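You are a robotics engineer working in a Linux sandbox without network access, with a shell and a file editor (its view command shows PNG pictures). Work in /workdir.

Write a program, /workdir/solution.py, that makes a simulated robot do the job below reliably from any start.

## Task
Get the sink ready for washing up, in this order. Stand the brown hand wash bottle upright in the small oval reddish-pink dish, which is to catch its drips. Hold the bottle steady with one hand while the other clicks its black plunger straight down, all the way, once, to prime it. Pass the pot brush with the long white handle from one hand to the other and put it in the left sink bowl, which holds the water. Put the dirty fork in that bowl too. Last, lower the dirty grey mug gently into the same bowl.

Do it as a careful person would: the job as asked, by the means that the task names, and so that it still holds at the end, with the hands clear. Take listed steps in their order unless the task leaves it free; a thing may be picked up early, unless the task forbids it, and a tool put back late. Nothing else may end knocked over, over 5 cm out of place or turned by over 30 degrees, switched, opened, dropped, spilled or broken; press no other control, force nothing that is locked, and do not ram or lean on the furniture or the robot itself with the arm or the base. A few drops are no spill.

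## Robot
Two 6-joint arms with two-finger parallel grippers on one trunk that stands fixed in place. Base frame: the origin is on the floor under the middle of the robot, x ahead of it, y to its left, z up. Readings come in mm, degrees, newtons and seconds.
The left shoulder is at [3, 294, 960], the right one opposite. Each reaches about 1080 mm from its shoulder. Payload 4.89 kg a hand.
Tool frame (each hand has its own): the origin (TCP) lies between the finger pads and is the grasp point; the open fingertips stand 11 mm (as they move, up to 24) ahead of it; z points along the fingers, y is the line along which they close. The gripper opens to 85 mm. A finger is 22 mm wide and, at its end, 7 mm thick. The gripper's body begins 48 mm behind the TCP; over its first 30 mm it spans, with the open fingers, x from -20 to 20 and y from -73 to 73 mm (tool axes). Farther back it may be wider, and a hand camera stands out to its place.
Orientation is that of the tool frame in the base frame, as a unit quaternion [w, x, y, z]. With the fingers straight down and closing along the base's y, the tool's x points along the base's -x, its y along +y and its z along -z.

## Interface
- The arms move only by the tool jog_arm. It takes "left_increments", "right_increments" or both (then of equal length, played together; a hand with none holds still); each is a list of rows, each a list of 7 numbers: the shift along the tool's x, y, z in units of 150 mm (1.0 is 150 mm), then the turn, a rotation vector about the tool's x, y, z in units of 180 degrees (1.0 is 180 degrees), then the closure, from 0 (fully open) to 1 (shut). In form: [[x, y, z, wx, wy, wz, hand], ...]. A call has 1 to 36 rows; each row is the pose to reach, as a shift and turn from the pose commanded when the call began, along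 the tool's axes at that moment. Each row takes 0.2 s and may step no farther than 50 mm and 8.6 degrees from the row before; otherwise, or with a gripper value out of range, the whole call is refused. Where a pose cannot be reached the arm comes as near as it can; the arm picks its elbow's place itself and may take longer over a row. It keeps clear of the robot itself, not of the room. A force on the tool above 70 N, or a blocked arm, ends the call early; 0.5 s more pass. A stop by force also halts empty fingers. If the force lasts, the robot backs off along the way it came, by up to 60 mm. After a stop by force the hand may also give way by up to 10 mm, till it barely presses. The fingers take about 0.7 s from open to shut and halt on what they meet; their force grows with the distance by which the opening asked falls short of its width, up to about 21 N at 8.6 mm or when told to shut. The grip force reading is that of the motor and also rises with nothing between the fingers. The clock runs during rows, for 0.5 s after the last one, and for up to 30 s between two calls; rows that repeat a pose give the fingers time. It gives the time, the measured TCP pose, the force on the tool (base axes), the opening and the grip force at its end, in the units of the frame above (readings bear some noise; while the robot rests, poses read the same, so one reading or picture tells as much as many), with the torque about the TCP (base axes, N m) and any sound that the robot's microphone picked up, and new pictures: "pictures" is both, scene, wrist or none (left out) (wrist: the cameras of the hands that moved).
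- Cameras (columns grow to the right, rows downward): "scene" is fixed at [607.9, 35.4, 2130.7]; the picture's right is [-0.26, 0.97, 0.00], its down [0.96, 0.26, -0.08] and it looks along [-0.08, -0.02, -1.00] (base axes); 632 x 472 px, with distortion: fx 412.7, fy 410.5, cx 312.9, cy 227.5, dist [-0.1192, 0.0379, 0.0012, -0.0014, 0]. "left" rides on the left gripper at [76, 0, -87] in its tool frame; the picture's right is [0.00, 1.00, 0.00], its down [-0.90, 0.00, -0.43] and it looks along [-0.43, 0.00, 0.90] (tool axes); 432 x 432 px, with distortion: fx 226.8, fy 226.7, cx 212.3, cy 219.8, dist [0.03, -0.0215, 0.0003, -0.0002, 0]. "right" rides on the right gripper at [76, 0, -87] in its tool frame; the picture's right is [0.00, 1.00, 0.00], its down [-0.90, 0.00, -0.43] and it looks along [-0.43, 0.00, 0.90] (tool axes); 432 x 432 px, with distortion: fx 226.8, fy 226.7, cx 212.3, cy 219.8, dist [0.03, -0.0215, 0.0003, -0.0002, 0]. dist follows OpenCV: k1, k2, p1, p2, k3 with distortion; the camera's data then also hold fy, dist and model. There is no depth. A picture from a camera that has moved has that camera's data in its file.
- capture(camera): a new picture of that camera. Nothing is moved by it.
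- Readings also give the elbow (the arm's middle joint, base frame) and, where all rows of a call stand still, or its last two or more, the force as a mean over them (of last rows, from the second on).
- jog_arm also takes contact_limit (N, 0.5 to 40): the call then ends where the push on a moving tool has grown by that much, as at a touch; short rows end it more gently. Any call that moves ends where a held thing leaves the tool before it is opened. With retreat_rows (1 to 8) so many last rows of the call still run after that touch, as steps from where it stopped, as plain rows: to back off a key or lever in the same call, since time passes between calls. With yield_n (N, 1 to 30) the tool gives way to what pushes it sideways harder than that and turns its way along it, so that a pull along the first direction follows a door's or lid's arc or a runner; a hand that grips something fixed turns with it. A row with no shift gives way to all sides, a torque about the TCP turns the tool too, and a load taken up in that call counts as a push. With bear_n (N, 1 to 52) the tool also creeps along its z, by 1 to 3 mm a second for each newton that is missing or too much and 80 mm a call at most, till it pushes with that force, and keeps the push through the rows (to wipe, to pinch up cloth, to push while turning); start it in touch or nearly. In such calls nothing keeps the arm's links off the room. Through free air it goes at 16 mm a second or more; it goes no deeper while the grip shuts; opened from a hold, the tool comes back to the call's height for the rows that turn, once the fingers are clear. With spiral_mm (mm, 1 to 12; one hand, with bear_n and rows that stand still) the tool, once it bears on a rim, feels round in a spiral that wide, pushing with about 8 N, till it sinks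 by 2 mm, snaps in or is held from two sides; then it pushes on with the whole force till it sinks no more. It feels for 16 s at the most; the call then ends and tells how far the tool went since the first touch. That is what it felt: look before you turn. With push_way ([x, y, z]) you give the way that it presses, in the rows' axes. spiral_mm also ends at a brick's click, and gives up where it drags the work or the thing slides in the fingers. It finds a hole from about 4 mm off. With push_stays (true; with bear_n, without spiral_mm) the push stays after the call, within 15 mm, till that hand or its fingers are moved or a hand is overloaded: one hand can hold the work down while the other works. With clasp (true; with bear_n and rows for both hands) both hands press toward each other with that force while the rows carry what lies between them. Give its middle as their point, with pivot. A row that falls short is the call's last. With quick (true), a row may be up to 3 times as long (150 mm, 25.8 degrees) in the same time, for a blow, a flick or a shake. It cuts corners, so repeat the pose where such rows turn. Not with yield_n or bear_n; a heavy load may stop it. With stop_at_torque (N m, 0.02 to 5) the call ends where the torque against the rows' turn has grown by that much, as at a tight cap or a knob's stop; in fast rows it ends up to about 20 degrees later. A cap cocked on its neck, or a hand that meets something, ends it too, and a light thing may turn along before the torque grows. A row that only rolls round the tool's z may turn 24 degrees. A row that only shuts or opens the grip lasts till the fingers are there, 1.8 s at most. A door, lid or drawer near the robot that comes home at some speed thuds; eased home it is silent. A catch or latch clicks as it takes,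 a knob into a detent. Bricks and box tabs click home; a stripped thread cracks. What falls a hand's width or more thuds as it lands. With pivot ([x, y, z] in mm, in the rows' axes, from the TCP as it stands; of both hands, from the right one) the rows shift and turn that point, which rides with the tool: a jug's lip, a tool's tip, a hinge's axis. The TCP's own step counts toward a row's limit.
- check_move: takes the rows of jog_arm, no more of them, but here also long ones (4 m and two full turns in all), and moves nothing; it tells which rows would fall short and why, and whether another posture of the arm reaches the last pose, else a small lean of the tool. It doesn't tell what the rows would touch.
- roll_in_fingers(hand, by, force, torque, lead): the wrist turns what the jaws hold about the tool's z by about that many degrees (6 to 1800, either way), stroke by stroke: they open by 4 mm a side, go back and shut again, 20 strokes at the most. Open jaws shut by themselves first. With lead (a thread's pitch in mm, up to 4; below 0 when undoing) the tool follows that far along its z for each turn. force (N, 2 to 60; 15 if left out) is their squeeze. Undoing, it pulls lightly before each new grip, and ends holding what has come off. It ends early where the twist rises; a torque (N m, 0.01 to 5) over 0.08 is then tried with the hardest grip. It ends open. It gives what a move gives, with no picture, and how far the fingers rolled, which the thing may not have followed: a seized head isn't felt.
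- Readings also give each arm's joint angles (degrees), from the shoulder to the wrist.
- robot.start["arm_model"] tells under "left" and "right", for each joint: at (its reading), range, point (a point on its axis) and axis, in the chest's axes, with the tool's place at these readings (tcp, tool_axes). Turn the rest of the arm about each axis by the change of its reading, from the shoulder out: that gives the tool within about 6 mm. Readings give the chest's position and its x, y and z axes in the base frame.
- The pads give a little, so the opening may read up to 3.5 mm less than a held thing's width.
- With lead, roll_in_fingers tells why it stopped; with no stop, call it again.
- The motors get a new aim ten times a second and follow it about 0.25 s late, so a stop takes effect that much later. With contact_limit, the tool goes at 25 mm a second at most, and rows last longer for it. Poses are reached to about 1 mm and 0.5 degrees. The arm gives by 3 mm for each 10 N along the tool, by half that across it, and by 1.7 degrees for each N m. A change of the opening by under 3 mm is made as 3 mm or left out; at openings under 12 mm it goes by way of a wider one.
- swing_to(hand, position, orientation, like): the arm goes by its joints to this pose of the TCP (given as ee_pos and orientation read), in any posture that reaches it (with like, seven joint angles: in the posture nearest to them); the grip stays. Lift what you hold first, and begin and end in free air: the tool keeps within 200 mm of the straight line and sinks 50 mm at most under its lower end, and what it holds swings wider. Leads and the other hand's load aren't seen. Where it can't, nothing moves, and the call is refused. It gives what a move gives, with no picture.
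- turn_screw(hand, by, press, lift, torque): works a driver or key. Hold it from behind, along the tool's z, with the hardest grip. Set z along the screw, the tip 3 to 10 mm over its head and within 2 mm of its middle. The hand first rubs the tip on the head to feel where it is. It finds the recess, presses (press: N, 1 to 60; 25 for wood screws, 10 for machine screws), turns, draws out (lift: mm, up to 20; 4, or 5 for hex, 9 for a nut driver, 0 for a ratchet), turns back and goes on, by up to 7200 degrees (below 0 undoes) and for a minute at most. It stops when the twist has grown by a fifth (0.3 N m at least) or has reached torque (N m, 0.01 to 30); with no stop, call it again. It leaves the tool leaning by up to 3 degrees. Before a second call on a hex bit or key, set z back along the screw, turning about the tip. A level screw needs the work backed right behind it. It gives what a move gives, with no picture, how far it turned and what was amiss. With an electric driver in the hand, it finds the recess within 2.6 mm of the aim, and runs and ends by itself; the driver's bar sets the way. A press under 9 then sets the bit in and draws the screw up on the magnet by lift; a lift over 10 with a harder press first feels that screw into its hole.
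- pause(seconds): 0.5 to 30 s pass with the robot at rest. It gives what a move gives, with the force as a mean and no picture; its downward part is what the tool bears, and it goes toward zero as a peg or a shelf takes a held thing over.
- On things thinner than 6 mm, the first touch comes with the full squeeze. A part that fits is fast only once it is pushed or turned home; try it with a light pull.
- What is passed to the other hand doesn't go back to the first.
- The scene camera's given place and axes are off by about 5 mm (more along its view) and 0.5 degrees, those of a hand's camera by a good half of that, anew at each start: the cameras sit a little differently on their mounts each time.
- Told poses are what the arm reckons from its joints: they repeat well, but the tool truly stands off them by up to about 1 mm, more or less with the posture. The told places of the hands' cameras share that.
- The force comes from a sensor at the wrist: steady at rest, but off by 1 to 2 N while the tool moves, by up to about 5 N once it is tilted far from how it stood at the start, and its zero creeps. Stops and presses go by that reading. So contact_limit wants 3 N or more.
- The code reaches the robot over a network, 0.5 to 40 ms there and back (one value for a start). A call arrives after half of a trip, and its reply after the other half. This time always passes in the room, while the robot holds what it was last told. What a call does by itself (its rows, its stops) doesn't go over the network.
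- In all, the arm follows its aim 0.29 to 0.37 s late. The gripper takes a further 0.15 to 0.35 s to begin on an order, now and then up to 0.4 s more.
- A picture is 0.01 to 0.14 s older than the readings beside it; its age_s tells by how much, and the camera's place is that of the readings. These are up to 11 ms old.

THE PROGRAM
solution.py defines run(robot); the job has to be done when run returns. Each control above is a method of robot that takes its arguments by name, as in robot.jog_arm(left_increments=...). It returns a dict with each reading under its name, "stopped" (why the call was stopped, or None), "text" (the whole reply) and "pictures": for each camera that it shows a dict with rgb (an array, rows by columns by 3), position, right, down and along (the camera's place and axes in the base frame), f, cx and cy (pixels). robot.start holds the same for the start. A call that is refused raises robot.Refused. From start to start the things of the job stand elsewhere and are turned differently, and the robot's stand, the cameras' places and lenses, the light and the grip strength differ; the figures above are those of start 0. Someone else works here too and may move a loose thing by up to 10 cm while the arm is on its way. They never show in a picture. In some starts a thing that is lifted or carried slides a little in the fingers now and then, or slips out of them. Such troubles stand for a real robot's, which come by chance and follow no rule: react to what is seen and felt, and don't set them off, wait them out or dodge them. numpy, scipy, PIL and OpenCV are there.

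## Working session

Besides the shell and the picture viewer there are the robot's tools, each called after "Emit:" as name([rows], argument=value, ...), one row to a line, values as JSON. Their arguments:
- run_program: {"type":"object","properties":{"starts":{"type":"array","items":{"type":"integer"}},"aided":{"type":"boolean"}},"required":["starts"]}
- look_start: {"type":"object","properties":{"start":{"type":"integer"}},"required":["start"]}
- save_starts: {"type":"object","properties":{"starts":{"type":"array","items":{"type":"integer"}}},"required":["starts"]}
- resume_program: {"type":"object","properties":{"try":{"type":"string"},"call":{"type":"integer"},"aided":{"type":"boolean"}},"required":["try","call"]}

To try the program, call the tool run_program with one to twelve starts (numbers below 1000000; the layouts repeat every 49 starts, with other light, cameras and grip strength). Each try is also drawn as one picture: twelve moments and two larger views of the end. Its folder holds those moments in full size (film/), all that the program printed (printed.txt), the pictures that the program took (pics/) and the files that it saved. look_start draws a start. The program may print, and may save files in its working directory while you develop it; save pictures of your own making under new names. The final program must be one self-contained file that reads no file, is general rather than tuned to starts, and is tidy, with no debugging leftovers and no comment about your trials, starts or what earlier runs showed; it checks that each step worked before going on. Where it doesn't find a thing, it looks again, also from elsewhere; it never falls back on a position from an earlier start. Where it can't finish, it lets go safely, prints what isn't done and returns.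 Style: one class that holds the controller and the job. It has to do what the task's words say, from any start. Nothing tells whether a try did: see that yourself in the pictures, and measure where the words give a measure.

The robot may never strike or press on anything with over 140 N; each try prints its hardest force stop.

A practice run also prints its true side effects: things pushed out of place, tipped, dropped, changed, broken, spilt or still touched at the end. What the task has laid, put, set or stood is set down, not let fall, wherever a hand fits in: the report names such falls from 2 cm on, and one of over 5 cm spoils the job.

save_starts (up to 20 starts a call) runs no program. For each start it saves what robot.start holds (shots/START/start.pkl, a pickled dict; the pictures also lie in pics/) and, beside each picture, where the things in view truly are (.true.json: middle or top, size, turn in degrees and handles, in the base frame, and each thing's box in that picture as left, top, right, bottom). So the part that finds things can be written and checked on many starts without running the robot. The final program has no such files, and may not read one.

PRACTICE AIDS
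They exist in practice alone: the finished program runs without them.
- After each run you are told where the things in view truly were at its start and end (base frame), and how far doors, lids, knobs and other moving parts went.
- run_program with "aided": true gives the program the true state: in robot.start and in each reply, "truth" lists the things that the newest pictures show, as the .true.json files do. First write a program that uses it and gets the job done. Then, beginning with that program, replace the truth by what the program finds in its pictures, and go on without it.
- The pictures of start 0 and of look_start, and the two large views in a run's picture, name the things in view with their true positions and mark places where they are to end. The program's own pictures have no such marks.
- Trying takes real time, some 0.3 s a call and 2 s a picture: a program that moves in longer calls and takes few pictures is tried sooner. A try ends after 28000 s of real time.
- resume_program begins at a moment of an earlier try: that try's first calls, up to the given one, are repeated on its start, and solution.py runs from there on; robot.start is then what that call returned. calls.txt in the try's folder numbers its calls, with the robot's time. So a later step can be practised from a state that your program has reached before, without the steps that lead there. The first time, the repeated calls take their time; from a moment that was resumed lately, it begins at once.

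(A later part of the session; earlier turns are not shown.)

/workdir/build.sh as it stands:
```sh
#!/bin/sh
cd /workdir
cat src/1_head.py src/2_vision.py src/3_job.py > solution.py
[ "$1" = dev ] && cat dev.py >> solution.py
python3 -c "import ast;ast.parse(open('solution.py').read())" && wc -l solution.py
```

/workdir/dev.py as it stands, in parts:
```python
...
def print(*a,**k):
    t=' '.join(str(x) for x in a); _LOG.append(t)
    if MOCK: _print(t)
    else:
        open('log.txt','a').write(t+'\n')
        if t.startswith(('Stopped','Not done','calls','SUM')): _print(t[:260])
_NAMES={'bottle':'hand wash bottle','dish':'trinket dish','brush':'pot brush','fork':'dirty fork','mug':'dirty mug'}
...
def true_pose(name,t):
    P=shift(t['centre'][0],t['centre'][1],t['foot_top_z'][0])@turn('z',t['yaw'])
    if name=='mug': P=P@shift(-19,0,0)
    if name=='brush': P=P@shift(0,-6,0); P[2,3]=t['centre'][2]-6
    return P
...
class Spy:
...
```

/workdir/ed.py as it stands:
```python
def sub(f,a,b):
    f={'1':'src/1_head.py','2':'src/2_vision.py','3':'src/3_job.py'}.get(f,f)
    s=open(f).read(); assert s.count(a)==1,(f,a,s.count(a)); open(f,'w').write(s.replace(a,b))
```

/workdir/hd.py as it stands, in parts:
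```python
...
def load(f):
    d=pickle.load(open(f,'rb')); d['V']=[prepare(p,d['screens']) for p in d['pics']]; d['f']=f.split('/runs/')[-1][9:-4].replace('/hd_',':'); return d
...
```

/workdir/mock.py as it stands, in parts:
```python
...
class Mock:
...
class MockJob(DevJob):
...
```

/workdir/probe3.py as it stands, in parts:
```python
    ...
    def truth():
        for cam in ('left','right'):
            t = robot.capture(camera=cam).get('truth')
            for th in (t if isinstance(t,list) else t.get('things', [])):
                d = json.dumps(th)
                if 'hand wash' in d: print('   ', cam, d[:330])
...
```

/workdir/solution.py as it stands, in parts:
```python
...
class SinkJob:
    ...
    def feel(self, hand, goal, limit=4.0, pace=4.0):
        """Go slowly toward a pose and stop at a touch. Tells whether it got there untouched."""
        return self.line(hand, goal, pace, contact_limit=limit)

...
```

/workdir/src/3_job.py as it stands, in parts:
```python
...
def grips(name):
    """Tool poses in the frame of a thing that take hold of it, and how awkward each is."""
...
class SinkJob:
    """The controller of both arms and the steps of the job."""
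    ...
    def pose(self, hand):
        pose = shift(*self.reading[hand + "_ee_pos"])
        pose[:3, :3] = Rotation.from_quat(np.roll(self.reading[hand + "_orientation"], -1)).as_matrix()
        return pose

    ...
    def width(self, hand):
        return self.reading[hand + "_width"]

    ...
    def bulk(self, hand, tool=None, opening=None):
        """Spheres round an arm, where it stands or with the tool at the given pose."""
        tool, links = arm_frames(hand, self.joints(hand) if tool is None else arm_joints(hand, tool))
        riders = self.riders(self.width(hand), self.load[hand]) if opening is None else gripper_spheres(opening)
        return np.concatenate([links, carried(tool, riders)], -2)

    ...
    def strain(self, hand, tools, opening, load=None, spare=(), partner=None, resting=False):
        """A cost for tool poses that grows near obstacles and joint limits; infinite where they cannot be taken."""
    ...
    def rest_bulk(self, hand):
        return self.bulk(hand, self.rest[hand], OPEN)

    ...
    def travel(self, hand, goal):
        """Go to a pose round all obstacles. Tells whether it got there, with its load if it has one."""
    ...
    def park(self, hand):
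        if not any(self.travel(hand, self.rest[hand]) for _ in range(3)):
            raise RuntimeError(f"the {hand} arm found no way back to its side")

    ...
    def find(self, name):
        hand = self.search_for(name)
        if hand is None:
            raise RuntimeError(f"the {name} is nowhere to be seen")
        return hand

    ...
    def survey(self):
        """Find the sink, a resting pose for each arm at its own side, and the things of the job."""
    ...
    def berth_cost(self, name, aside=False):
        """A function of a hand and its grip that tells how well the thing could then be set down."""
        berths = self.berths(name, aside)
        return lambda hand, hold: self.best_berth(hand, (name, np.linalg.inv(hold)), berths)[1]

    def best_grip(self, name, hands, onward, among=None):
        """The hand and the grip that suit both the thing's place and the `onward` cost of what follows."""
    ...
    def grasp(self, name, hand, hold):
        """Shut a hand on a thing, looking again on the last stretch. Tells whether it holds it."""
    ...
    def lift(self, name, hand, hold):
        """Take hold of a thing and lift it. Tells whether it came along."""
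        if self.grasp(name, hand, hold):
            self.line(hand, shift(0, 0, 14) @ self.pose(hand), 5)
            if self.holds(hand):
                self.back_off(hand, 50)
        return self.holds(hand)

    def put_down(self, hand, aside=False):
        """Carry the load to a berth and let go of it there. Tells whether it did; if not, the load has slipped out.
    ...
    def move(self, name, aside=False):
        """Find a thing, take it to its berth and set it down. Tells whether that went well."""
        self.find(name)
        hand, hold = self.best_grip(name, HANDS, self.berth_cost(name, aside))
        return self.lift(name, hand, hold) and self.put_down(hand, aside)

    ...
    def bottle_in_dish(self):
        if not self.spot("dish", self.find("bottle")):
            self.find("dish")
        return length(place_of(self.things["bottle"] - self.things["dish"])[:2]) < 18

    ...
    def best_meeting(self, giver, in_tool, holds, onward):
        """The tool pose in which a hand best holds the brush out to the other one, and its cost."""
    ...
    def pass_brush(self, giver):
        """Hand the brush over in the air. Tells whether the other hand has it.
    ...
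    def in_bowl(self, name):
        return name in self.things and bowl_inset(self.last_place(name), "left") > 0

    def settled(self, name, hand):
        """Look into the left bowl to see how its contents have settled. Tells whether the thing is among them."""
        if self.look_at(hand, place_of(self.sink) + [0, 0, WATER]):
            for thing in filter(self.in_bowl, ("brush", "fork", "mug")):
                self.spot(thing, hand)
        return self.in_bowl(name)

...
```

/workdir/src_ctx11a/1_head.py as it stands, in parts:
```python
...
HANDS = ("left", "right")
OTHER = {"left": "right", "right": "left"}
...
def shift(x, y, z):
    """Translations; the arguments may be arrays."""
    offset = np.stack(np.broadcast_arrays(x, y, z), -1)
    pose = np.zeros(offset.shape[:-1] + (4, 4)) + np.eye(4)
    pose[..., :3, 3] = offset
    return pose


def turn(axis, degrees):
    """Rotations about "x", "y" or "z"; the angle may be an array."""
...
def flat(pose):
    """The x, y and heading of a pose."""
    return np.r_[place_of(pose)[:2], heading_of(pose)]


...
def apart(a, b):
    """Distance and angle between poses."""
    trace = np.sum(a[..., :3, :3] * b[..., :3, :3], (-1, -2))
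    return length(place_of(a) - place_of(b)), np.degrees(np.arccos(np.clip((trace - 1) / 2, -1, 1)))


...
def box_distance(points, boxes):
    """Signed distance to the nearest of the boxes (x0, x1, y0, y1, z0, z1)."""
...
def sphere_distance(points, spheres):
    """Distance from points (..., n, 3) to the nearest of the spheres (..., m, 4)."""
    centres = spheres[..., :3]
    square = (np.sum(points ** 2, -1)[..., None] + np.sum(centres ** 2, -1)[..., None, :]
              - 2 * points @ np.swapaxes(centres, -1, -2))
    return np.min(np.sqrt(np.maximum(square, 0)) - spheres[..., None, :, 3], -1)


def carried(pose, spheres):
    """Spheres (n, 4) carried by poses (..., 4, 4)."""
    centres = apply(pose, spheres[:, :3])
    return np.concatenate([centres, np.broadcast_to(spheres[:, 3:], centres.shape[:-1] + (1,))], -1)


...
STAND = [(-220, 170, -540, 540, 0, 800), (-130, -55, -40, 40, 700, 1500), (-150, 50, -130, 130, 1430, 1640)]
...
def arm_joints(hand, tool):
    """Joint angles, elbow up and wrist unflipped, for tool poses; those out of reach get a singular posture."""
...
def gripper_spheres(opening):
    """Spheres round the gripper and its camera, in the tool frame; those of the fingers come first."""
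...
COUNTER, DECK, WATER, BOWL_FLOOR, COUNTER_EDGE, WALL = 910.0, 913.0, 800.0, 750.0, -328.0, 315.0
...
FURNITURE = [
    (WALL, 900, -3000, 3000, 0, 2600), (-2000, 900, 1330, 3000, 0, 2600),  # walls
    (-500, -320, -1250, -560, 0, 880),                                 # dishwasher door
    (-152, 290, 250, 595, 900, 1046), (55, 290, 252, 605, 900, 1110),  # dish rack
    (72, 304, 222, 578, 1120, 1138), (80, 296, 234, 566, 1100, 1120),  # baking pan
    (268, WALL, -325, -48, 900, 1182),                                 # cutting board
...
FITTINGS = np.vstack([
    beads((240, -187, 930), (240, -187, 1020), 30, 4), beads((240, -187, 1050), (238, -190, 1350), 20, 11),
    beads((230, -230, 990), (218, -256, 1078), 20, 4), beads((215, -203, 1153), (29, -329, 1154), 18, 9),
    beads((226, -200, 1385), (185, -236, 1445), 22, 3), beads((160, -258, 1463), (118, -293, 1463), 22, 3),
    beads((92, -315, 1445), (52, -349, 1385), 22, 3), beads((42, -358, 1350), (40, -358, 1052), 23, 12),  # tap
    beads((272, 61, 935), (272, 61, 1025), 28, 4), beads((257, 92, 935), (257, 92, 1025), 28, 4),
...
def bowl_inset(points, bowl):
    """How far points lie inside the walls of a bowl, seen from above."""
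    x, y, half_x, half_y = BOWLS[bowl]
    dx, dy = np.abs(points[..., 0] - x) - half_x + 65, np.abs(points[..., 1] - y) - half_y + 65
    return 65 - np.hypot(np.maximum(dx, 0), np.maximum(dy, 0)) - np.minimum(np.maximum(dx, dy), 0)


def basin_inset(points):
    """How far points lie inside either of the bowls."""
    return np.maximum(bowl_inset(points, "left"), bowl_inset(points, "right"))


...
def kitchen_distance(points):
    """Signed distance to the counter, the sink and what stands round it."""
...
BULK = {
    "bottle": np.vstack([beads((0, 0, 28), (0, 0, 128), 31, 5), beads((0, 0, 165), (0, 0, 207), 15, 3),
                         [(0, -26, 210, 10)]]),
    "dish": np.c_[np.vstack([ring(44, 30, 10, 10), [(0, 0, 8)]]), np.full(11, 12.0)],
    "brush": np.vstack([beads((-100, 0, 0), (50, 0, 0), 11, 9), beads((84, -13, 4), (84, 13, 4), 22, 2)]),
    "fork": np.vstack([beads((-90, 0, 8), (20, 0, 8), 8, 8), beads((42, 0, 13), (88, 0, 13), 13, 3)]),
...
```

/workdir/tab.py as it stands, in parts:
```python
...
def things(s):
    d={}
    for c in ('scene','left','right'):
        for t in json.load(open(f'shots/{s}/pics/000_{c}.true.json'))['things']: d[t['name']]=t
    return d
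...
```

```bash
cd /workdir && cat runs/057_start183/printed.txt | tail -30; cat > t17.py <<'E'
import sys
exec(open('mock.py').read().split("if __name__")[0])
n=36
m=Mock(n); j=MockJob(Spy(m)); m.job=j
with contextlib.redirect_stdout(io.StringIO()):
    j.survey()
    for h in HANDS: j.park(h)
_print({k:flat(np.linalg.inv(j.sink)@v) for k,v in j.things.items()}, flat(j.sink))
j.things['mug']=shift(610,393,910)@turn('z',4)@shift(-19,0,0)
j.things['bottle']=j.things['dish']@shift(0,0,4)
j.things['brush']=shift(638,-243,800)@turn('z',-27)
holds,awk=grips('mug'); tools=j.things['mug']@holds
for hand in HANDS:
    cost=awk+0
    for back,w in ((0,1),(42,.5),(85,.5)):
        cost=cost+w*j.strain(hand,tools@shift(0,0,-back),32.,None,('mug',),j.rest_bulk(OTHER[hand]))
    ok=np.flatnonzero(np.isfinite(cost)); _print(hand,len(ok))
    on=j.berth_cost('mug')
    for i in ok[np.argsort(cost[ok])]:
        _print(i,round(cost[i],1),arm_joints(hand,tools[i]).round(),round(on(hand,holds[i]),1))
E
python3 t17.py
```

```text
Done: stand the bottle in the dish
Done: prime the pump
Done: pass the brush into the left bowl
Done: put the fork into the left bowl
No hand can get at the mug where it seems to be.
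Traceback (most recent call last):
  File "solution.py", line 1529, in run
    SinkJob(robot).run()
    ~~~~~~~~~~~~~~~~~~^^
  File "solution.py", line 1513, in run
    if steps[0][1]():
       ~~~~~~~~~~~^^
  File "solution.py", line 1508, in <lambda>
    ("lower the mug into the left bowl", lambda: self.put_in_bowl("mug")),
                                                 ~~~~~~~~~~~~~~~~^^^^^^^
  File "solution.py", line 1481, in put_in_bowl
    return self.lift(name, hand, hold) and self.put_down(hand) and self.settled(name, hand)
           ~~~~~~~~~^^^^^^^^^^^^^^^^^^
  File "solution.py", line 1239, in lift
    return self.holds(hand)
           ~~~~~~~~~~^^^^^^
  File "solution.py", line 997, in holds
    if self.load[hand] and self.width(hand) < 1:
       ~~~~~~~~~^^^^^^
KeyError: None
{'mug': array([-106. ,  690.3,    2. ]), 'dish': array([-243.,  300.,  134.]), 'bottle': array([280., 175., -54.]), 'fork': array([-272., -151.,   93.])} [ 638. -295.    0.]
left 70
2 0.1 [-15.   9. 103. 112.  90. -41.] inf
8 0.1 [-15.   8. 105. 113.  90. -26.] inf
14 0.1 [-16.   7. 106. 113.  90. -12.] inf
20 0.1 [-16.   5. 108. 113.  90.   3.] inf
26 0.1 [-15.   4. 109. 113.  90.  19.] inf
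45 0.1 [ -13.    2.  111.  113.   90. -114.] inf
32 0.1 [-15.   3. 110. 113.  90.  34.] inf
39 0.2 [ -14.    3.  111.  113.   90. -130.] inf
51 0.2 [-12.   2. 111. 113.  90. -98.] inf
38 0.3 [-14.   3. 111. 113.  90.  50.] inf
3 0.3 [-15.   9. 103. 112.  90. 139.] inf
57 0.3 [-11.   3. 111. 113.  90. -82.] inf
44 0.5 [-13.   2. 111. 113.  90.  66.] inf
33 0.5 [ -15.    3.  110.  113.   90. -146.] inf
50 0.6 [-12.   2. 111. 113.  90.  82.] inf
56 0.7 [-11.   3. 111. 113.  90.  98.] inf
63 0.9 [-10.   3. 110. 113.  90. -66.] inf
62 1.1 [-10.   3. 110. 113.  90. 114.] inf
9 1.2 [-15.   8. 105. 113.  90. 154.] inf
34 1.4 [-20.  11.  99.  92.  80.  28.] inf
28 1.4 [-18.  14.  95.  89.  85.  15.] inf
40 1.4 [-21.   8. 103.  96.  77.  41.] inf
22 1.4 [-16.  16.  92.  88.  89.   3.] inf
46 1.4 [-22.   5. 108. 101.  73.  56.] inf
16 1.4 [-14.  18.  90.  88.  93.  -9.] inf
49 1.4 [ -22.    2.  112.  107.   71. -109.] inf
52 1.5 [-22.   2. 112. 107.  71.  71.] inf
43 1.5 [ -22.    5.  108.  101.   73. -124.] inf
0 1.5 [-21.   2. 117. 133.  75. -46.] inf
10 1.5 [-12.  19.  89.  89.  98. -22.] inf
55 1.5 [-21.  -0. 116. 115.  70. -92.] inf
58 1.5 [-21.  -0. 116. 115.  70.  88.] inf
6 1.5 [-20.   1. 120. 138.  80. -29.] inf
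5 1.5 [-21.   2. 117. 133.  75. 134.] inf
12 1.5 [-18.  -1. 122. 141.  85. -13.] inf
18 1.6 [-15.  -1. 122. 141.  91.   4.] inf
4 1.6 [-10.  19.  89.  91. 101. -34.] inf
37 1.6 [ -21.    8.  103.   96.   77. -139.] inf
24 1.6 [-12.  -1. 122. 140.  97.  21.] inf
61 1.7 [-20.  -2. 119. 122.  71. -75.] inf
64 1.7 [-20.  -2. 119. 122.  71. 105.] inf
35 1.8 [  -9.   -0.  120.  136.  103. -141.] inf
41 1.9 [  -6.    1.  118.  130.  107. -124.] inf
11 2.1 [-20.   1. 120. 138.  80. 151.] inf
1 2.1 [-10.  19.  89.  91. 101. 146.] inf
31 2.4 [ -20.   11.   99.   92.   80. -152.] inf
67 2.6 [-17.  -3. 121. 129.  73. -57.] inf
70 2.6 [-17.  -3. 121. 129.  73. 123.] inf
47 2.7 [  -4.    3.  114.  122.  109. -106.] inf
27 2.9 [ -15.    4.  109.  113.   90. -161.] inf
30 2.9 [ -9.  -0. 120. 136. 103.  39.] inf
69 2.9 [ -9.   4. 109. 113.  90. -50.] inf
68 3.0 [ -9.   4. 109. 113.  90. 130.] inf
29 3.4 [ -12.   -1.  122.  140.   97. -159.] inf
7 3.5 [-12.  19.  89.  89.  98. 158.] inf
53 3.7 [ -2.   5. 110. 115. 110. -88.] inf
101 4.1 [-11.  19.  88.  89.  82.  21.] inf
99 4.6 [ -8.  10. 102. 112.  90.  26.] inf
59 4.7 [ -2.   8. 105. 107. 109. -72.] inf
73 5.3 [-14.  -2. 122. 135.  77. -39.] inf
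76 5.4 [-14.  -2. 122. 135.  77. 141.] inf
98 5.7 [  -8.   10.  102.  112.   90. -154.] inf
25 5.9 [ -18.   14.   95.   89.   85. -165.] inf
96 6.1 [ -11.   19.   88.   89.   82. -159.] inf
65 6.5 [ -2.  11. 101. 100. 107. -56.] inf
15 6.6 [-16.   7. 106. 113.  90. 168.] inf
17 6.7 [-18.  -1. 122. 141.  85. 167.] inf
75 6.8 [ -8.   5. 108. 113.  90. -34.] inf
74 7.2 [ -8.   5. 108. 113.  90. 146.] inf
95 8.4 [-9. 19. 88. 87. 87.  9.] inf
right 0
```

View /workdir/runs/057_start183/film.png

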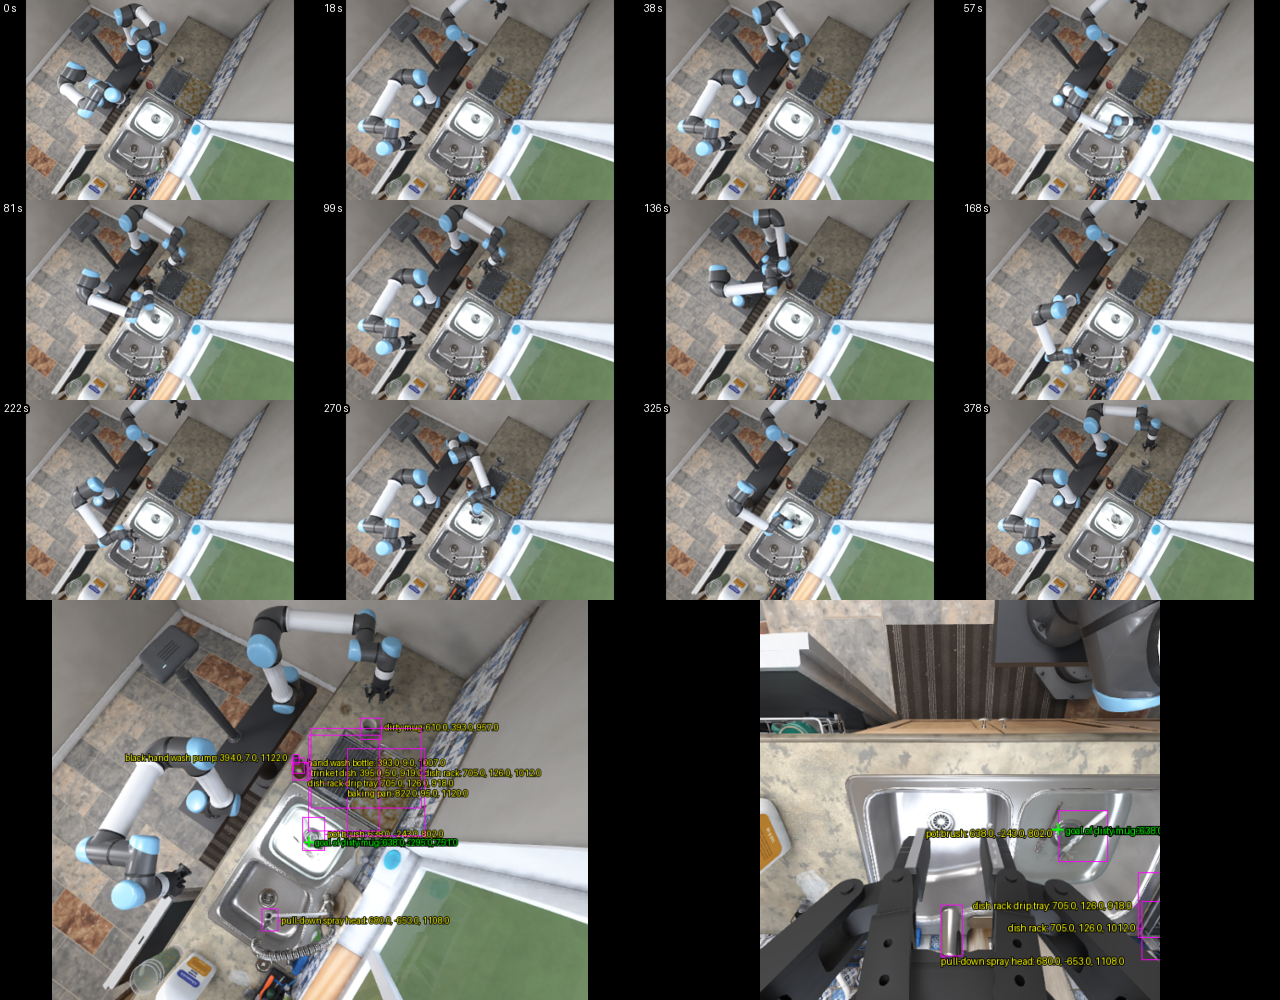

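```bash
cd /workdir && cp -r src src_ctx12a && cat > e16.py <<'E'
from ed import sub
# room between an elbow and the other arm
sub('1','''JOINT_LEVER = np.array([9.0, 9.0, 7.0, 3.5, 3.5, 1.2])  # mm that a degree of each joint is worth
''','''JOINT_LEVER = np.array([9.0, 9.0, 7.0, 3.5, 3.5, 1.2])  # mm that a degree of each joint is worth
ELBOW, ELBOW_ROOM = slice(6, 11), 40.0  # the robot keeps the other arm farther from these of an arm's spheres
''')
sub('3','''        riders = self.riders(self.width(hand), self.load[hand]) if opening is None else gripper_spheres(opening)
''','''        links[..., ELBOW, 3] += ELBOW_ROOM
        riders = self.riders(self.width(hand), self.load[hand]) if opening is None else gripper_spheres(opening)
''')
sub('3','''        room = np.min([kitchen_distance(local), box_distance(local, self.unseen), box_distance(points, STAND),
                       sphere_distance(points, self.bulk(OTHER[hand]) if partner is None else partner)], 0)
''','''        room = sphere_distance(points, self.bulk(OTHER[hand]) if partner is None else partner)
        room[..., ELBOW.start - 2:ELBOW.stop - 2] -= ELBOW_ROOM
        room = np.min([room, kitchen_distance(local), box_distance(local, self.unseen), box_distance(points, STAND)], 0)
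''')
sub('3','''        if not any(self.travel(hand, self.rest[hand]) for _ in range(3)):
''','''        arrived = any(self.travel(hand, self.rest[hand]) for _ in range(3))
        if not arrived and apart(self.pose(hand), self.rest[hand])[0] > 80:
''')
sub('3','''for tool in (self.pose(hand), *ahead)])''','''for tool in (self.pose(hand), *ahead, self.rest[hand])])''')
# no grip
sub('3','''        if hand is None:
            print(f"No hand can get at the {name} where it seems to be.")
            return False
        planned = self.things[name]
''','''        planned = self.things[name]
''')
sub('3','''    def move(self, name, aside=False):
        """Find a thing, take it to its berth and set it down. Tells whether that went well."""
        self.find(name)
        hand, hold = self.best_grip(name, HANDS, self.berth_cost(name, aside))
        return self.lift(name, hand, hold) and self.put_down(hand, aside)
''','''    def lay_out(self, name, hands=HANDS):
        """Bring a thing that no hand can take further as it lies to the counter between the arms."""
        hand, hold = self.best_grip(name, hands, self.berth_cost(name, aside=True))
        if hand is None:
            print(f"No hand can get at the {name} where it seems to be.")
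        elif self.lift(name, hand, hold):
            self.put_down(hand, aside=True)

    def fetch(self, name, hands, onward):
        """Take a thing up with the grip that best suits the `onward` cost. Gives the hand that holds it, or None."""
        hand, hold = self.best_grip(name, hands, onward)
        if hand is None:
            self.lay_out(name, hands)
        return hand if hand and self.lift(name, hand, hold) else None
''')
sub('3','''        self.find("dish")
        return self.move("bottle") and self.bottle_in_dish()
''','''        self.find("dish")
        self.find("bottle")
        hand = self.fetch("bottle", HANDS, self.berth_cost("bottle"))
        return hand and self.put_down(hand) and self.bottle_in_dish()
''')
sub('3','''        if not self.grasp("bottle", holder, hold):''','''        if holder is None or not self.grasp("bottle", holder, hold):''')
sub('3','''        giver, hold = self.best_grip("brush", HANDS,
                                     lambda hand, hold: self.best_meeting(hand, np.linalg.inv(hold), *takes[hand])[1])
        if giver is None:  # only the hand that must take it over gets at it: that one first lays it out for the other
            self.move("brush", aside=True)
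            return False
        return (self.lift("brush", giver, hold) and self.pass_brush(giver) and self.put_down(self.taker)
                and self.settled("brush", self.taker))
''','''        giver = self.fetch("brush", HANDS,
                           lambda hand, hold: self.best_meeting(hand, np.linalg.inv(hold), *takes[hand])[1])
        return giver and self.pass_brush(giver) and self.put_down(self.taker) and self.settled("brush", self.taker)
''')
sub('3','''        slipped_in = self.in_bowl(name) and self.settled(name, finder)
        hand, hold = self.best_grip(name, hands, self.berth_cost(name))
        if hand is None and slipped_in:
            print(f"The {name} has slipped into the left bowl, and no hand can get at it to set it down anew.")
            return True
        return self.lift(name, hand, hold) and self.put_down(hand) and self.settled(name, hand)
''','''        slipped_in = self.in_bowl(name) and self.settled(name, finder)
        if slipped_in and self.best_grip(name, hands, self.berth_cost(name))[0] is None:
            print(f"The {name} has slipped into the left bowl, and no hand can get at it to set it down anew.")
            return True
        hand = self.fetch(name, hands, self.berth_cost(name))
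        return hand and self.put_down(hand) and self.settled(name, hand)
''')
E
python3 e16.py && ./build.sh
cat > mock3.py <<'E'
# mock where every thing is moved once by up to 100 mm at the first close look: mock3.py seed layouts...
import sys
exec(open('mock.py').read().split("if __name__")[0])
SEED=int(sys.argv[1])
def spot(self,name,hand,around=None):
    self.robot.n+=1
    if name not in self.things: self.things[name]=true_pose(name,self.robot.truth[_NAMES[name]])
    fr=sys._getframe(1); st=[]
    while fr: st.append(fr.f_code.co_name); fr=fr.f_back
    done=self.__dict__.setdefault('moved',set())
    rng=self.__dict__.setdefault('rng',np.random.default_rng([SEED,int(self.sink[0,3]),int(self.sink[1,3]+1000),int(self.things[name][1,3]+2000)]))
    if name not in done and ('still_there' in st or (name=='dish' and 'guide_bottle' in st)):
        done.add(name); K=np.linalg.inv(self.sink)@self.things[name]
        for _ in range(60):
            a=rng.uniform(0,6.283); r=rng.uniform(60,100) if _<30 else rng.uniform(20,60)
            N=shift(r*np.cos(a),r*np.sin(a),0)@K@turn('z',rng.uniform(-20,20)); b=carried(N,BULK[name]); c=b[:,:3]
            others=np.vstack([carried(np.linalg.inv(self.sink)@P,BULK[n]) for n,P in self.things.items() if n!=name])
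            ok=(sphere_distance(c,others)-b[:,3]).min()>15 and (box_distance(c,FURNITURE)-b[:,3]).min()>10 and (sphere_distance(c,FITTINGS)-b[:,3]).min()>10
            if name=='brush': ok&=(bowl_inset(c,'right')-b[:,3]).min()>20
            else: ok&=c[:,0].min()>COUNTER_EDGE+10 and (basin_inset(c)<-5).all()
            if ok:
                self.things[name]=self.sink@N; print('   moved',name,flat(K),flat(N)); break
    return True
MockJob.spot=spot
_lo=SinkJob.lay_out
def lo(self,name,*a): print('SUM layout',name); return _lo(self,name,*a)
MockJob.lay_out=lo
import multiprocessing as mp
with mp.Pool(2) as p: list(p.imap_unordered(one,map(int,sys.argv[2:]) if len(sys.argv)>2 else range(49)))
E
time python3 mock.py l 1 10 16 27 36 46
```

```text
1537 solution.py
10 sim 343s calls 150 cpu 36 bR bL bR bL fR mR sep ['60', '180', '9', '16'] ['route right margin 30 FAILED 3.4s']
1 sim 300s calls 133 cpu 53 bL bR bR fL mL sep ['-43', '186', '22', '59'] ['route left margin 30 FAILED 4.1s', 'route left margin 20 FAILED 4.2s', 'route left margin 12 FAILED 4.2s', 'route left margin 12 FAILED 4.1s', 'SUM again   berth bottle left K[-260.  291.  914.] yaw 22 tilt 0 cost 8.9 sep -43 armgap 44 q[  -3.   -4.  143.  199.  138. -156.]', 'route left margin 30 FAILED 2.4s']
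16 sim 282s calls 132 cpu 37 bR bL bR fR mL sep ['311', '22', '25'] ['route right margin 30 FAILED 3.4s']
27 sim 303s calls 135 cpu 32 bR bR bR fR mL sep ['333', '22', '25'] []
36 sim 294s calls 136 cpu 40 bR bR bR fR mR sep ['180', '17', '52'] []
46 sim 301s calls 134 cpu 38 bR bR bR fR mL sep ['272', '47', '15'] []
real	2m4.882s
user	3m53.686s
sys	0m2.337s
```

```bash
cd /workdir && (timeout 3000 python3 mock3.py 0 > v/m3_0.txt 2>&1 &) ; sleep 570; cut -c1-330 v/m3_0.txt
```

```text
1 sim 354s calls 159 cpu 59 bL bL bR bR bL fR fR mL mL sep ['-43', '311', '39', '17'] ['SUM again   berth bottle left K[-242.  369.  914.] yaw -30 tilt 0 cost 6.8 sep -43 armgap 54 q[-68. -18. 151. 178.  29. -41.]']
0 sim 378s calls 167 cpu 85 bR bR bR bR bR fR fR mR mL sep ['-43', '185', '48', '42'] ['SUM again   berth bottle right K[-218.  217.  914.] yaw 45 tilt 0 cost 5.6 sep -43 armgap 82 q[  25.   29.   73.   52.   32. -145.]', 'route right margin 30 FAILED 3.2s']
2 sim 341s calls 163 cpu 69 bR bR bR bR bR fR fR mL mL sep ['-43', '221', '43', '29'] ['SUM again   berth bottle right K[-270.  241.  914.] yaw 22 tilt 0 cost 4.4 sep -43 armgap 30 q[ 42.   6. 136. 211.  72.  -7.]']
3 sim 373s calls 165 cpu 60 bR bR bR bR bR fR fR mL mL sep ['-43', '238', '22', '20'] ['SUM again   berth bottle right K[-229.  538.  914.] yaw -75 tilt 0 cost 7.4 sep -43 armgap 39 q[ 57.  41.  81. 192.  85.  -2.]', 'route left margin 30 FAILED 1.9s', 'route left margin 30 FAILED 2.0s']
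4 sim 368s calls 164 cpu 74 bR bR bR bR bR fR fR mL mL sep ['-43', '274', '12', '19'] ['SUM again   berth bottle right K[-223.  462.  914.] yaw 38 tilt 0 cost 12.5 sep -43 armgap 36 q[ 57.  42.  85. 205.  90.  -0.]', 'route left margin 30 FAILED 2.0s', 'route left margin 30 FAILED 2.0s']
5 sim 364s calls 164 cpu 78 bR bR bR bR bR fR fR mL mL sep ['-43', '327', '43', '72'] ['SUM again   berth bottle right K[-255.  351.  914.] yaw -22 tilt 0 cost 2.7 sep -43 armgap 39 q[ 58.  29. 102. 201.  86.  -1.]']
6 sim 371s calls 165 cpu 87 bR bR bR bR bR fR fR mL mL sep ['-43', '330', '63', '23'] ['SUM again   berth bottle right K[-282.  437.  914.] yaw 68 tilt 0 cost 6.4 sep -43 armgap 42 q[ 52.  32.  97. 194.  55. -14.]']
7 sim 364s calls 163 cpu 89 bR bR bR bR bR fR fR mL mL sep ['-43', '250', '30', '21'] ['SUM again   berth bottle right K[-230.  252.  914.] yaw -8 tilt 0 cost 2.2 sep -43 armgap 40 q[ 56.  29. 101. 198. 118.  11.]']
8 sim 349s calls 163 cpu 75 bR bR bR bR bR fR fR mL mL sep ['-43', '308', '33', '27'] ['SUM again   berth bottle right K[-275.  411.  914.] yaw -22 tilt 0 cost 3.1 sep -43 armgap 38 q[ 61.  26. 107. 196. 130.  18.]']
9 sim 347s calls 164 cpu 85 bR bR bL bR bR fR fR mL mL sep ['-43', '266', '49', '52'] ['SUM again   berth bottle right K[-274.  283.  914.] yaw 45 tilt 0 cost 5.8 sep -43 armgap 32 q[ 41.  10. 130. 207.  59. -13.]']
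10 sim 402s calls 180 cpu 60 bR bR bL bR bR bL fR fR mR mR sep ['-43', '82', '180', '36', '17'] ['route right margin 30 FAILED 4.0s', 'SUM again   berth bottle right K[-259.  476.  914.] yaw 22 tilt 0 cost 2.9 sep -43 armgap 51 q[ 4. 28. 73. 35. 57. 14.]', 'SUM layout brush', 'SUM layout brush']
11 sim 358s calls 162 cpu 96 bR bR bR bR bR fR fR mL mL sep ['-43', '383', '9', '21'] ['route right margin 30 FAILED 2.7s', 'route right margin 20 FAILED 2.8s', 'SUM again   berth bottle right K[-281.  448.  914.] yaw 68 tilt 0 cost 6.7 sep -43 armgap 46 q[ 55.  38.  85. 190.  57. -13.]']
12 sim 349s calls 165 cpu 117 bR bR bL bR bR fR fR mL mL sep ['-43', '232', '68', '41'] ['SUM again   berth bottle right K[-218.  254.  914.] yaw -52 tilt 0 cost 6.0 sep -43 armgap 82 q[  16.   15.   93.   52.   38. -152.]', 'route right margin 30 FAILED 4.5s', 'route right margin 30 FAILED 2.7s', 'route right margin 30 FAILED 2
```

```bash
cd /workdir && sleep 575; grep -c sim v/m3_0.txt; grep -E "Stopped|Not done|layout|!!!" v/m3_0.txt | cut -c1-600
```

```text
29
10 sim 402s calls 180 cpu 60 bR bR bL bR bR bL fR fR mR mR sep ['-43', '82', '180', '36', '17'] ['route right margin 30 FAILED 4.0s', 'SUM again   berth bottle right K[-259.  476.  914.] yaw 22 tilt 0 cost 2.9 sep -43 armgap 51 q[ 4. 28. 73. 35. 57. 14.]', 'SUM layout brush', 'SUM layout brush']
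20 sim 40s calls 20 cpu 35 bR sep [] ['route right margin 30 FAILED 2.6s', 'route right margin 20 FAILED 2.7s', 'route right margin 12 FAILED 3.0s', 'route right margin 12 FAILED 2.9s', 'route right margin 30 FAILED 2.7s', 'route right margin 20 FAILED 2.8s', 'route right margin 12 FAILED 2.7s', 'route right margin 12 FAILED 2.9s', 'route right margin 30 FAILED 2.8s', 'route right margin 20 FAILED 2.8s', 'route right margin 12 FAILED 2.9s', 'route right margin 12 FAILED 2.9s', 'Stopped: the right arm found no way back to its side.', 'Not done: stand the bottle in the dish; prime the pump; pass
```

View /workdir/runs/054_start166/film.png

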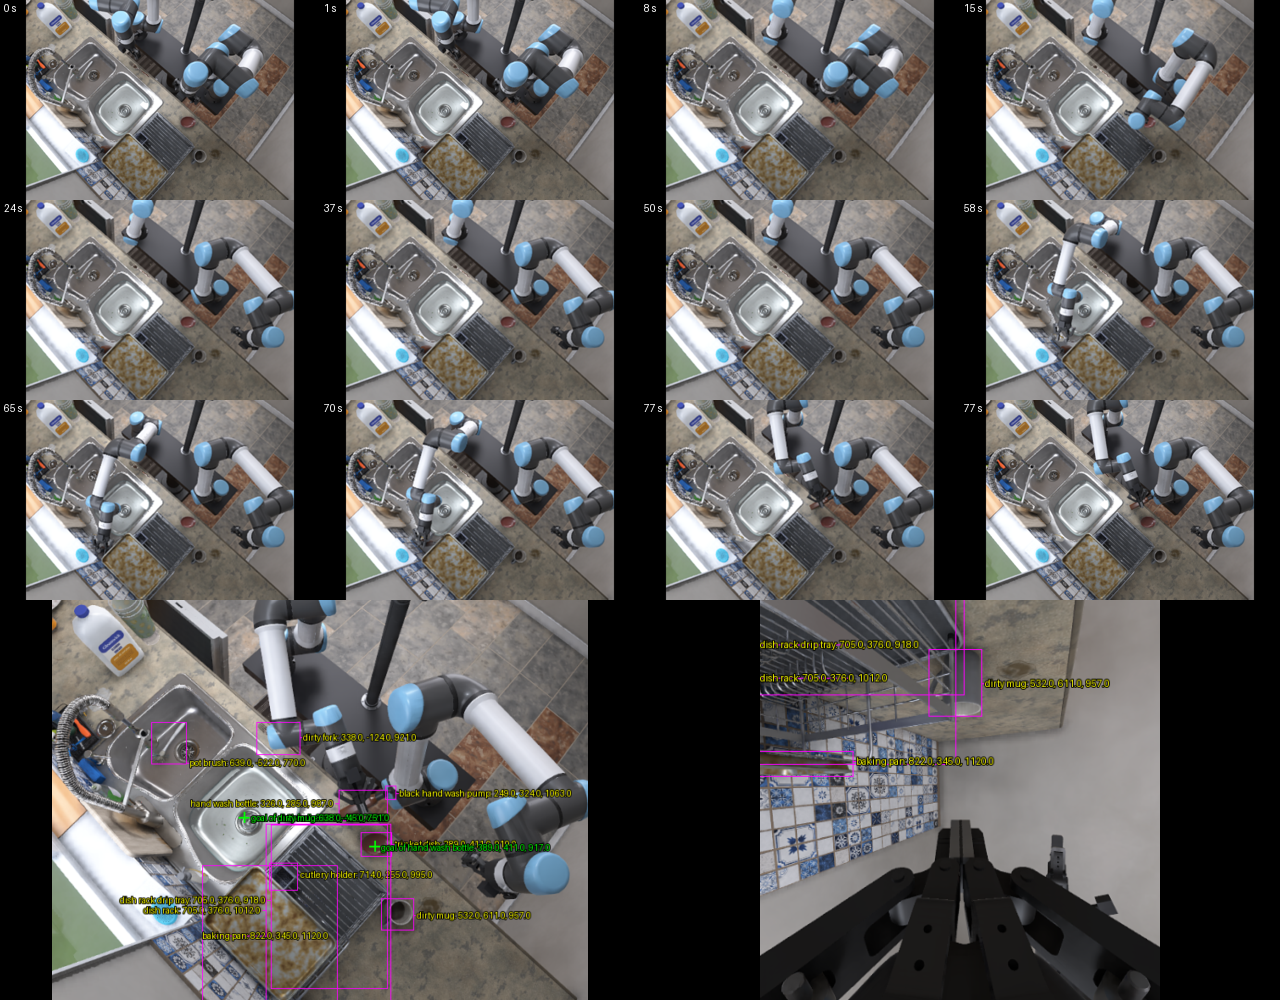

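```bash
cd /workdir && cut -c1-220 v/mock20.txt | tail -32; grep -c sim v/m3_0.txt
```

```text
#1 t3.1 R play<travel<<genexpr><park n13  p[ 330. -480. 1280.] F[0 0 0] M[0.0, 0.0, 0.0] w85.0 g0.1  
#2 t6.2 L play<travel<<genexpr><look_at n13  p[ 429.1  480.6 1167.7] F[0 0 0] M[0.0, 0.0, 0.0] w85.0 g0.1  
#4 t9.7 L play<travel<<genexpr><look_at n15  p[ 379.1  289.4 1117.7] F[0 0 0] M[0.0, 0.0, 0.0] w85.0 g0.1  
#6 t13.0 L play<travel<<genexpr><look_at n14  p[ 704.7   30.1 1200.3] F[0 0 0] M[0.0, 0.0, 0.0] w85.0 g0.1  
#8 t17.3 L play<travel<<genexpr><park n19  p[ 330.  480. 1280.] F[0 0 0] M[0.0, 0.0, 0.0] w85.0 g0.1  
#9 t19.6 R play<travel<<genexpr><look_at n9  p[ 368.4 -363.3 1115.7] F[0 0 0] M[0.0, 0.0, 0.0] w85.0 g0.1  
#11 t21.9 R play<travel<<genexpr><park n9  p[ 330. -480. 1280.] F[0 0 0] M[0.0, 0.0, 0.0] w85.0 g0.1  
#12 t24.6 L play<travel<<genexpr><look_at n11  p[ 388.1  344.4 1117.7] F[0 0 0] M[0.0, 0.0, 0.0] w85.0 g0.1  
#14 t28.1 L play<travel<<genexpr><look_at n15  p[ 721.7   54.1 1200.3] F[0 0 0] M[0.0, 0.0, 0.0] w85.0 g0.1  
   grip bottle right gaps 51 12 14 ahead 0 z[ 64.7  68.2 -34.2] x[-23.5 -24.8 -94. ] q[ 18.7  48.2  67.3 183.1  64.  -10.2] 0.3s
#16 t32.4 L play<travel<<genexpr><park n19  p[ 330.  480. 1280.] F[0 0 0] M[0.0, 0.0, 0.0] w85.0 g0.1  
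#17 t33.3 R play<set_fingers<grasp<lift n2  p[ 330. -480. 1280.] F[0 0 0] M[0.0, 0.0, 0.0] w44.00000000000001 g0.1  
#18 t39.0 R play<travel<grasp<lift n26  p[ 790.    41.1 1113.1] F[0 0 0] M[0.0, 0.0, 0.0] w44.00000000000001 g0.1  
   moved bottle [ 257.  194. -156.] [ 199.4  139.1 -164.7]
#20 t39.9 R play<follow<line<back_off n2  p[ 790.    41.1 1113.1] F[0 0 0] M[0.0, 0.0, 0.0] w44.00000000000001 g0.1  
   route right margin 30 FAILED 2.6s
   route right margin 20 FAILED 2.7s
   route right margin 12 FAILED 3.0s
   route right margin 12 FAILED 2.9s
   route right margin 30 FAILED 2.7s
   route right margin 20 FAILED 2.8s
   route right margin 12 FAILED 2.7s
   route right margin 12 FAILED 2.9s
   route right margin 30 FAILED 2.8s
   route right margin 20 FAILED 2.8s
   route right margin 12 FAILED 2.9s
   route right margin 12 FAILED 2.9s
Stopped: the right arm found no way back to its side.
Not done: stand the bottle in the dish; prime the pump; pass the brush into the left bowl; put the fork into the left bowl; lower the mug into the left bowl; see that the bottle still stands in the dish
29
```

```bash
cd /workdir; sleep 500; grep -c sim v/m3_0.txt; grep -E "Stopped|Not done|layout|!!!" v/m3_0.txt | sed -E "s/'route[^']*',? ?//g" | cut -c1-500
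```

```text
48
10 sim 402s calls 180 cpu 60 bR bR bL bR bR bL fR fR mR mR sep ['-43', '82', '180', '36', '17'] ['SUM again   berth bottle right K[-259.  476.  914.] yaw 22 tilt 0 cost 2.9 sep -43 armgap 51 q[ 4. 28. 73. 35. 57. 14.]', 'SUM layout brush', 'SUM layout brush']
20 sim 40s calls 20 cpu 35 bR sep [] ['Stopped: the right arm found no way back to its side.', 'Not done: stand the bottle in the dish; prime the pump; pass the brush into the left bowl; put the fork into the left bowl; lower the mug into the left bowl; see that the bottle still stands in the dish']
42 sim 46s calls 20 cpu 30 bR sep [] ['Stopped: the right arm found no way back to its side.', 'Not done: stand the bottle in the dish; prime the pump; pass the brush into the left bowl; put the fork into the left bowl; lower the mug into the left bowl; see that the bottle still stands in the dish']
44 sim 47s calls 20 cpu 29 bR sep [] ['Stopped: the right arm found no way back to its side.', 'Not done: stand the bottle in the dish; prime the pump; pass the brush into the left bowl; put the fork into the left bowl; lower the mug into the left bowl; see that the bottle still stands in the dish']
47 sim 49s calls 21 cpu 28 bR sep [] ['Stopped: the right arm found no way back to its side.', 'Not done: stand the bottle in the dish; prime the pump; pass the brush into the left bowl; put the fork into the left bowl; lower the mug into the left bowl; see that the bottle still stands in the dish']
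```

```bash
cd /workdir && grep -h moved v/mock42.txt v/mock44.txt v/mock47.txt; cat > e17.py <<'E'
from ed import sub
sub('3','''        arrived = any(self.travel(hand, self.rest[hand]) for _ in range(3))
        if not arrived and apart(self.pose(hand), self.rest[hand])[0] > 80:
            raise RuntimeError(f"the {hand} arm found no way back to its side")
''','''        """Take an empty hand back to its side. Out of a cramped place it first feels its way back along the fingers."""
        for _ in range(4):
            if self.travel(hand, self.rest[hand]) or apart(self.pose(hand), self.rest[hand])[0] < 80:
                return
            behind = self.pose(hand) @ shift(0, 0, -40)
            if np.isfinite(self.strain(hand, behind[None], self.width(hand), spare=self.things)[0]):
                self.feel(hand, behind, limit=6)
        raise RuntimeError(f"the {hand} arm found no way back to its side")
''')
E
python3 e17.py && ./build.sh && awk 'length>120' solution.py; time python3 mock3.py 0 20 42 44 47 | cut -c1-900
```

```text
   moved bottle [271. 196.  43.] [204.2 142.5  43.7]
   moved bottle [231. 196. 109.] [188.3 111.7 128.6]
   moved bottle [ 247.  195. -124.] [ 198.3  140.9 -133.8]
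1542 solution.py
20 sim 337s calls 164 cpu 71 bR bR bR bR bR fR fR mL mL sep ['-43', '297', '11', '26'] ['route right margin 30 FAILED 2.3s', 'route right margin 20 FAILED 2.2s', 'route right margin 12 FAILED 2.2s', 'route right margin 12 FAILED 2.2s', 'SUM again   berth bottle right K[-251.  326.  914.] yaw -67 tilt 0 cost 6.6 sep -43 armgap 35 q[ 49.  21. 115. 204.  69.  -8.]']
42 sim 358s calls 164 cpu 77 bR bR bR bR bR fR fR mL mL sep ['-43', '268', '27', '29'] ['route right margin 30 FAILED 2.5s', 'route right margin 20 FAILED 2.4s', 'route right margin 12 FAILED 2.4s', 'route right margin 12 FAILED 2.4s', 'SUM again   berth bottle right K[-281.  331.  914.] yaw 22 tilt 0 cost 3.4 sep -43 armgap 53 q[ 39.  32.  94. 179.  34. -32.]']
44 sim 366s calls 164 cpu 51 bR bR bR bR bR fR fR mL mL sep ['-43', '227', '30', '27'] ['route right margin 30 FAILED 2.4s', 'route right margin 20 FAILED 2.5s', 'route right margin 12 FAILED 2.6s', 'route right margin 12 FAILED 2.7s', 'SUM again   berth bottle right K[-233.  347.  914.] yaw -30 tilt 0 cost 3.9 sep -43 armgap 39 q[ 48.  29. 102. 201.  85.  -2.]']
47 sim 377s calls 164 cpu 57 bR bR bR bR bR fR fR mL mL sep ['-43', '324', '26', '28'] ['route right margin 30 FAILED 2.6s', 'route right margin 20 FAILED 2.4s', 'route right margin 12 FAILED 2.2s', 'route right margin 12 FAILED 2.2s', 'SUM again   berth bottle right K[-251.  370.  914.] yaw -22 tilt 0 cost 3.4 sep -43 armgap 44 q[ 57.  33.  96. 198. 106.   6.]']
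real	2m28.792s
user	4m14.929s
sys	0m1.862s
```

```bash
cd /workdir && cp solution.py solution_v13.py
```

```text
(no output)
```

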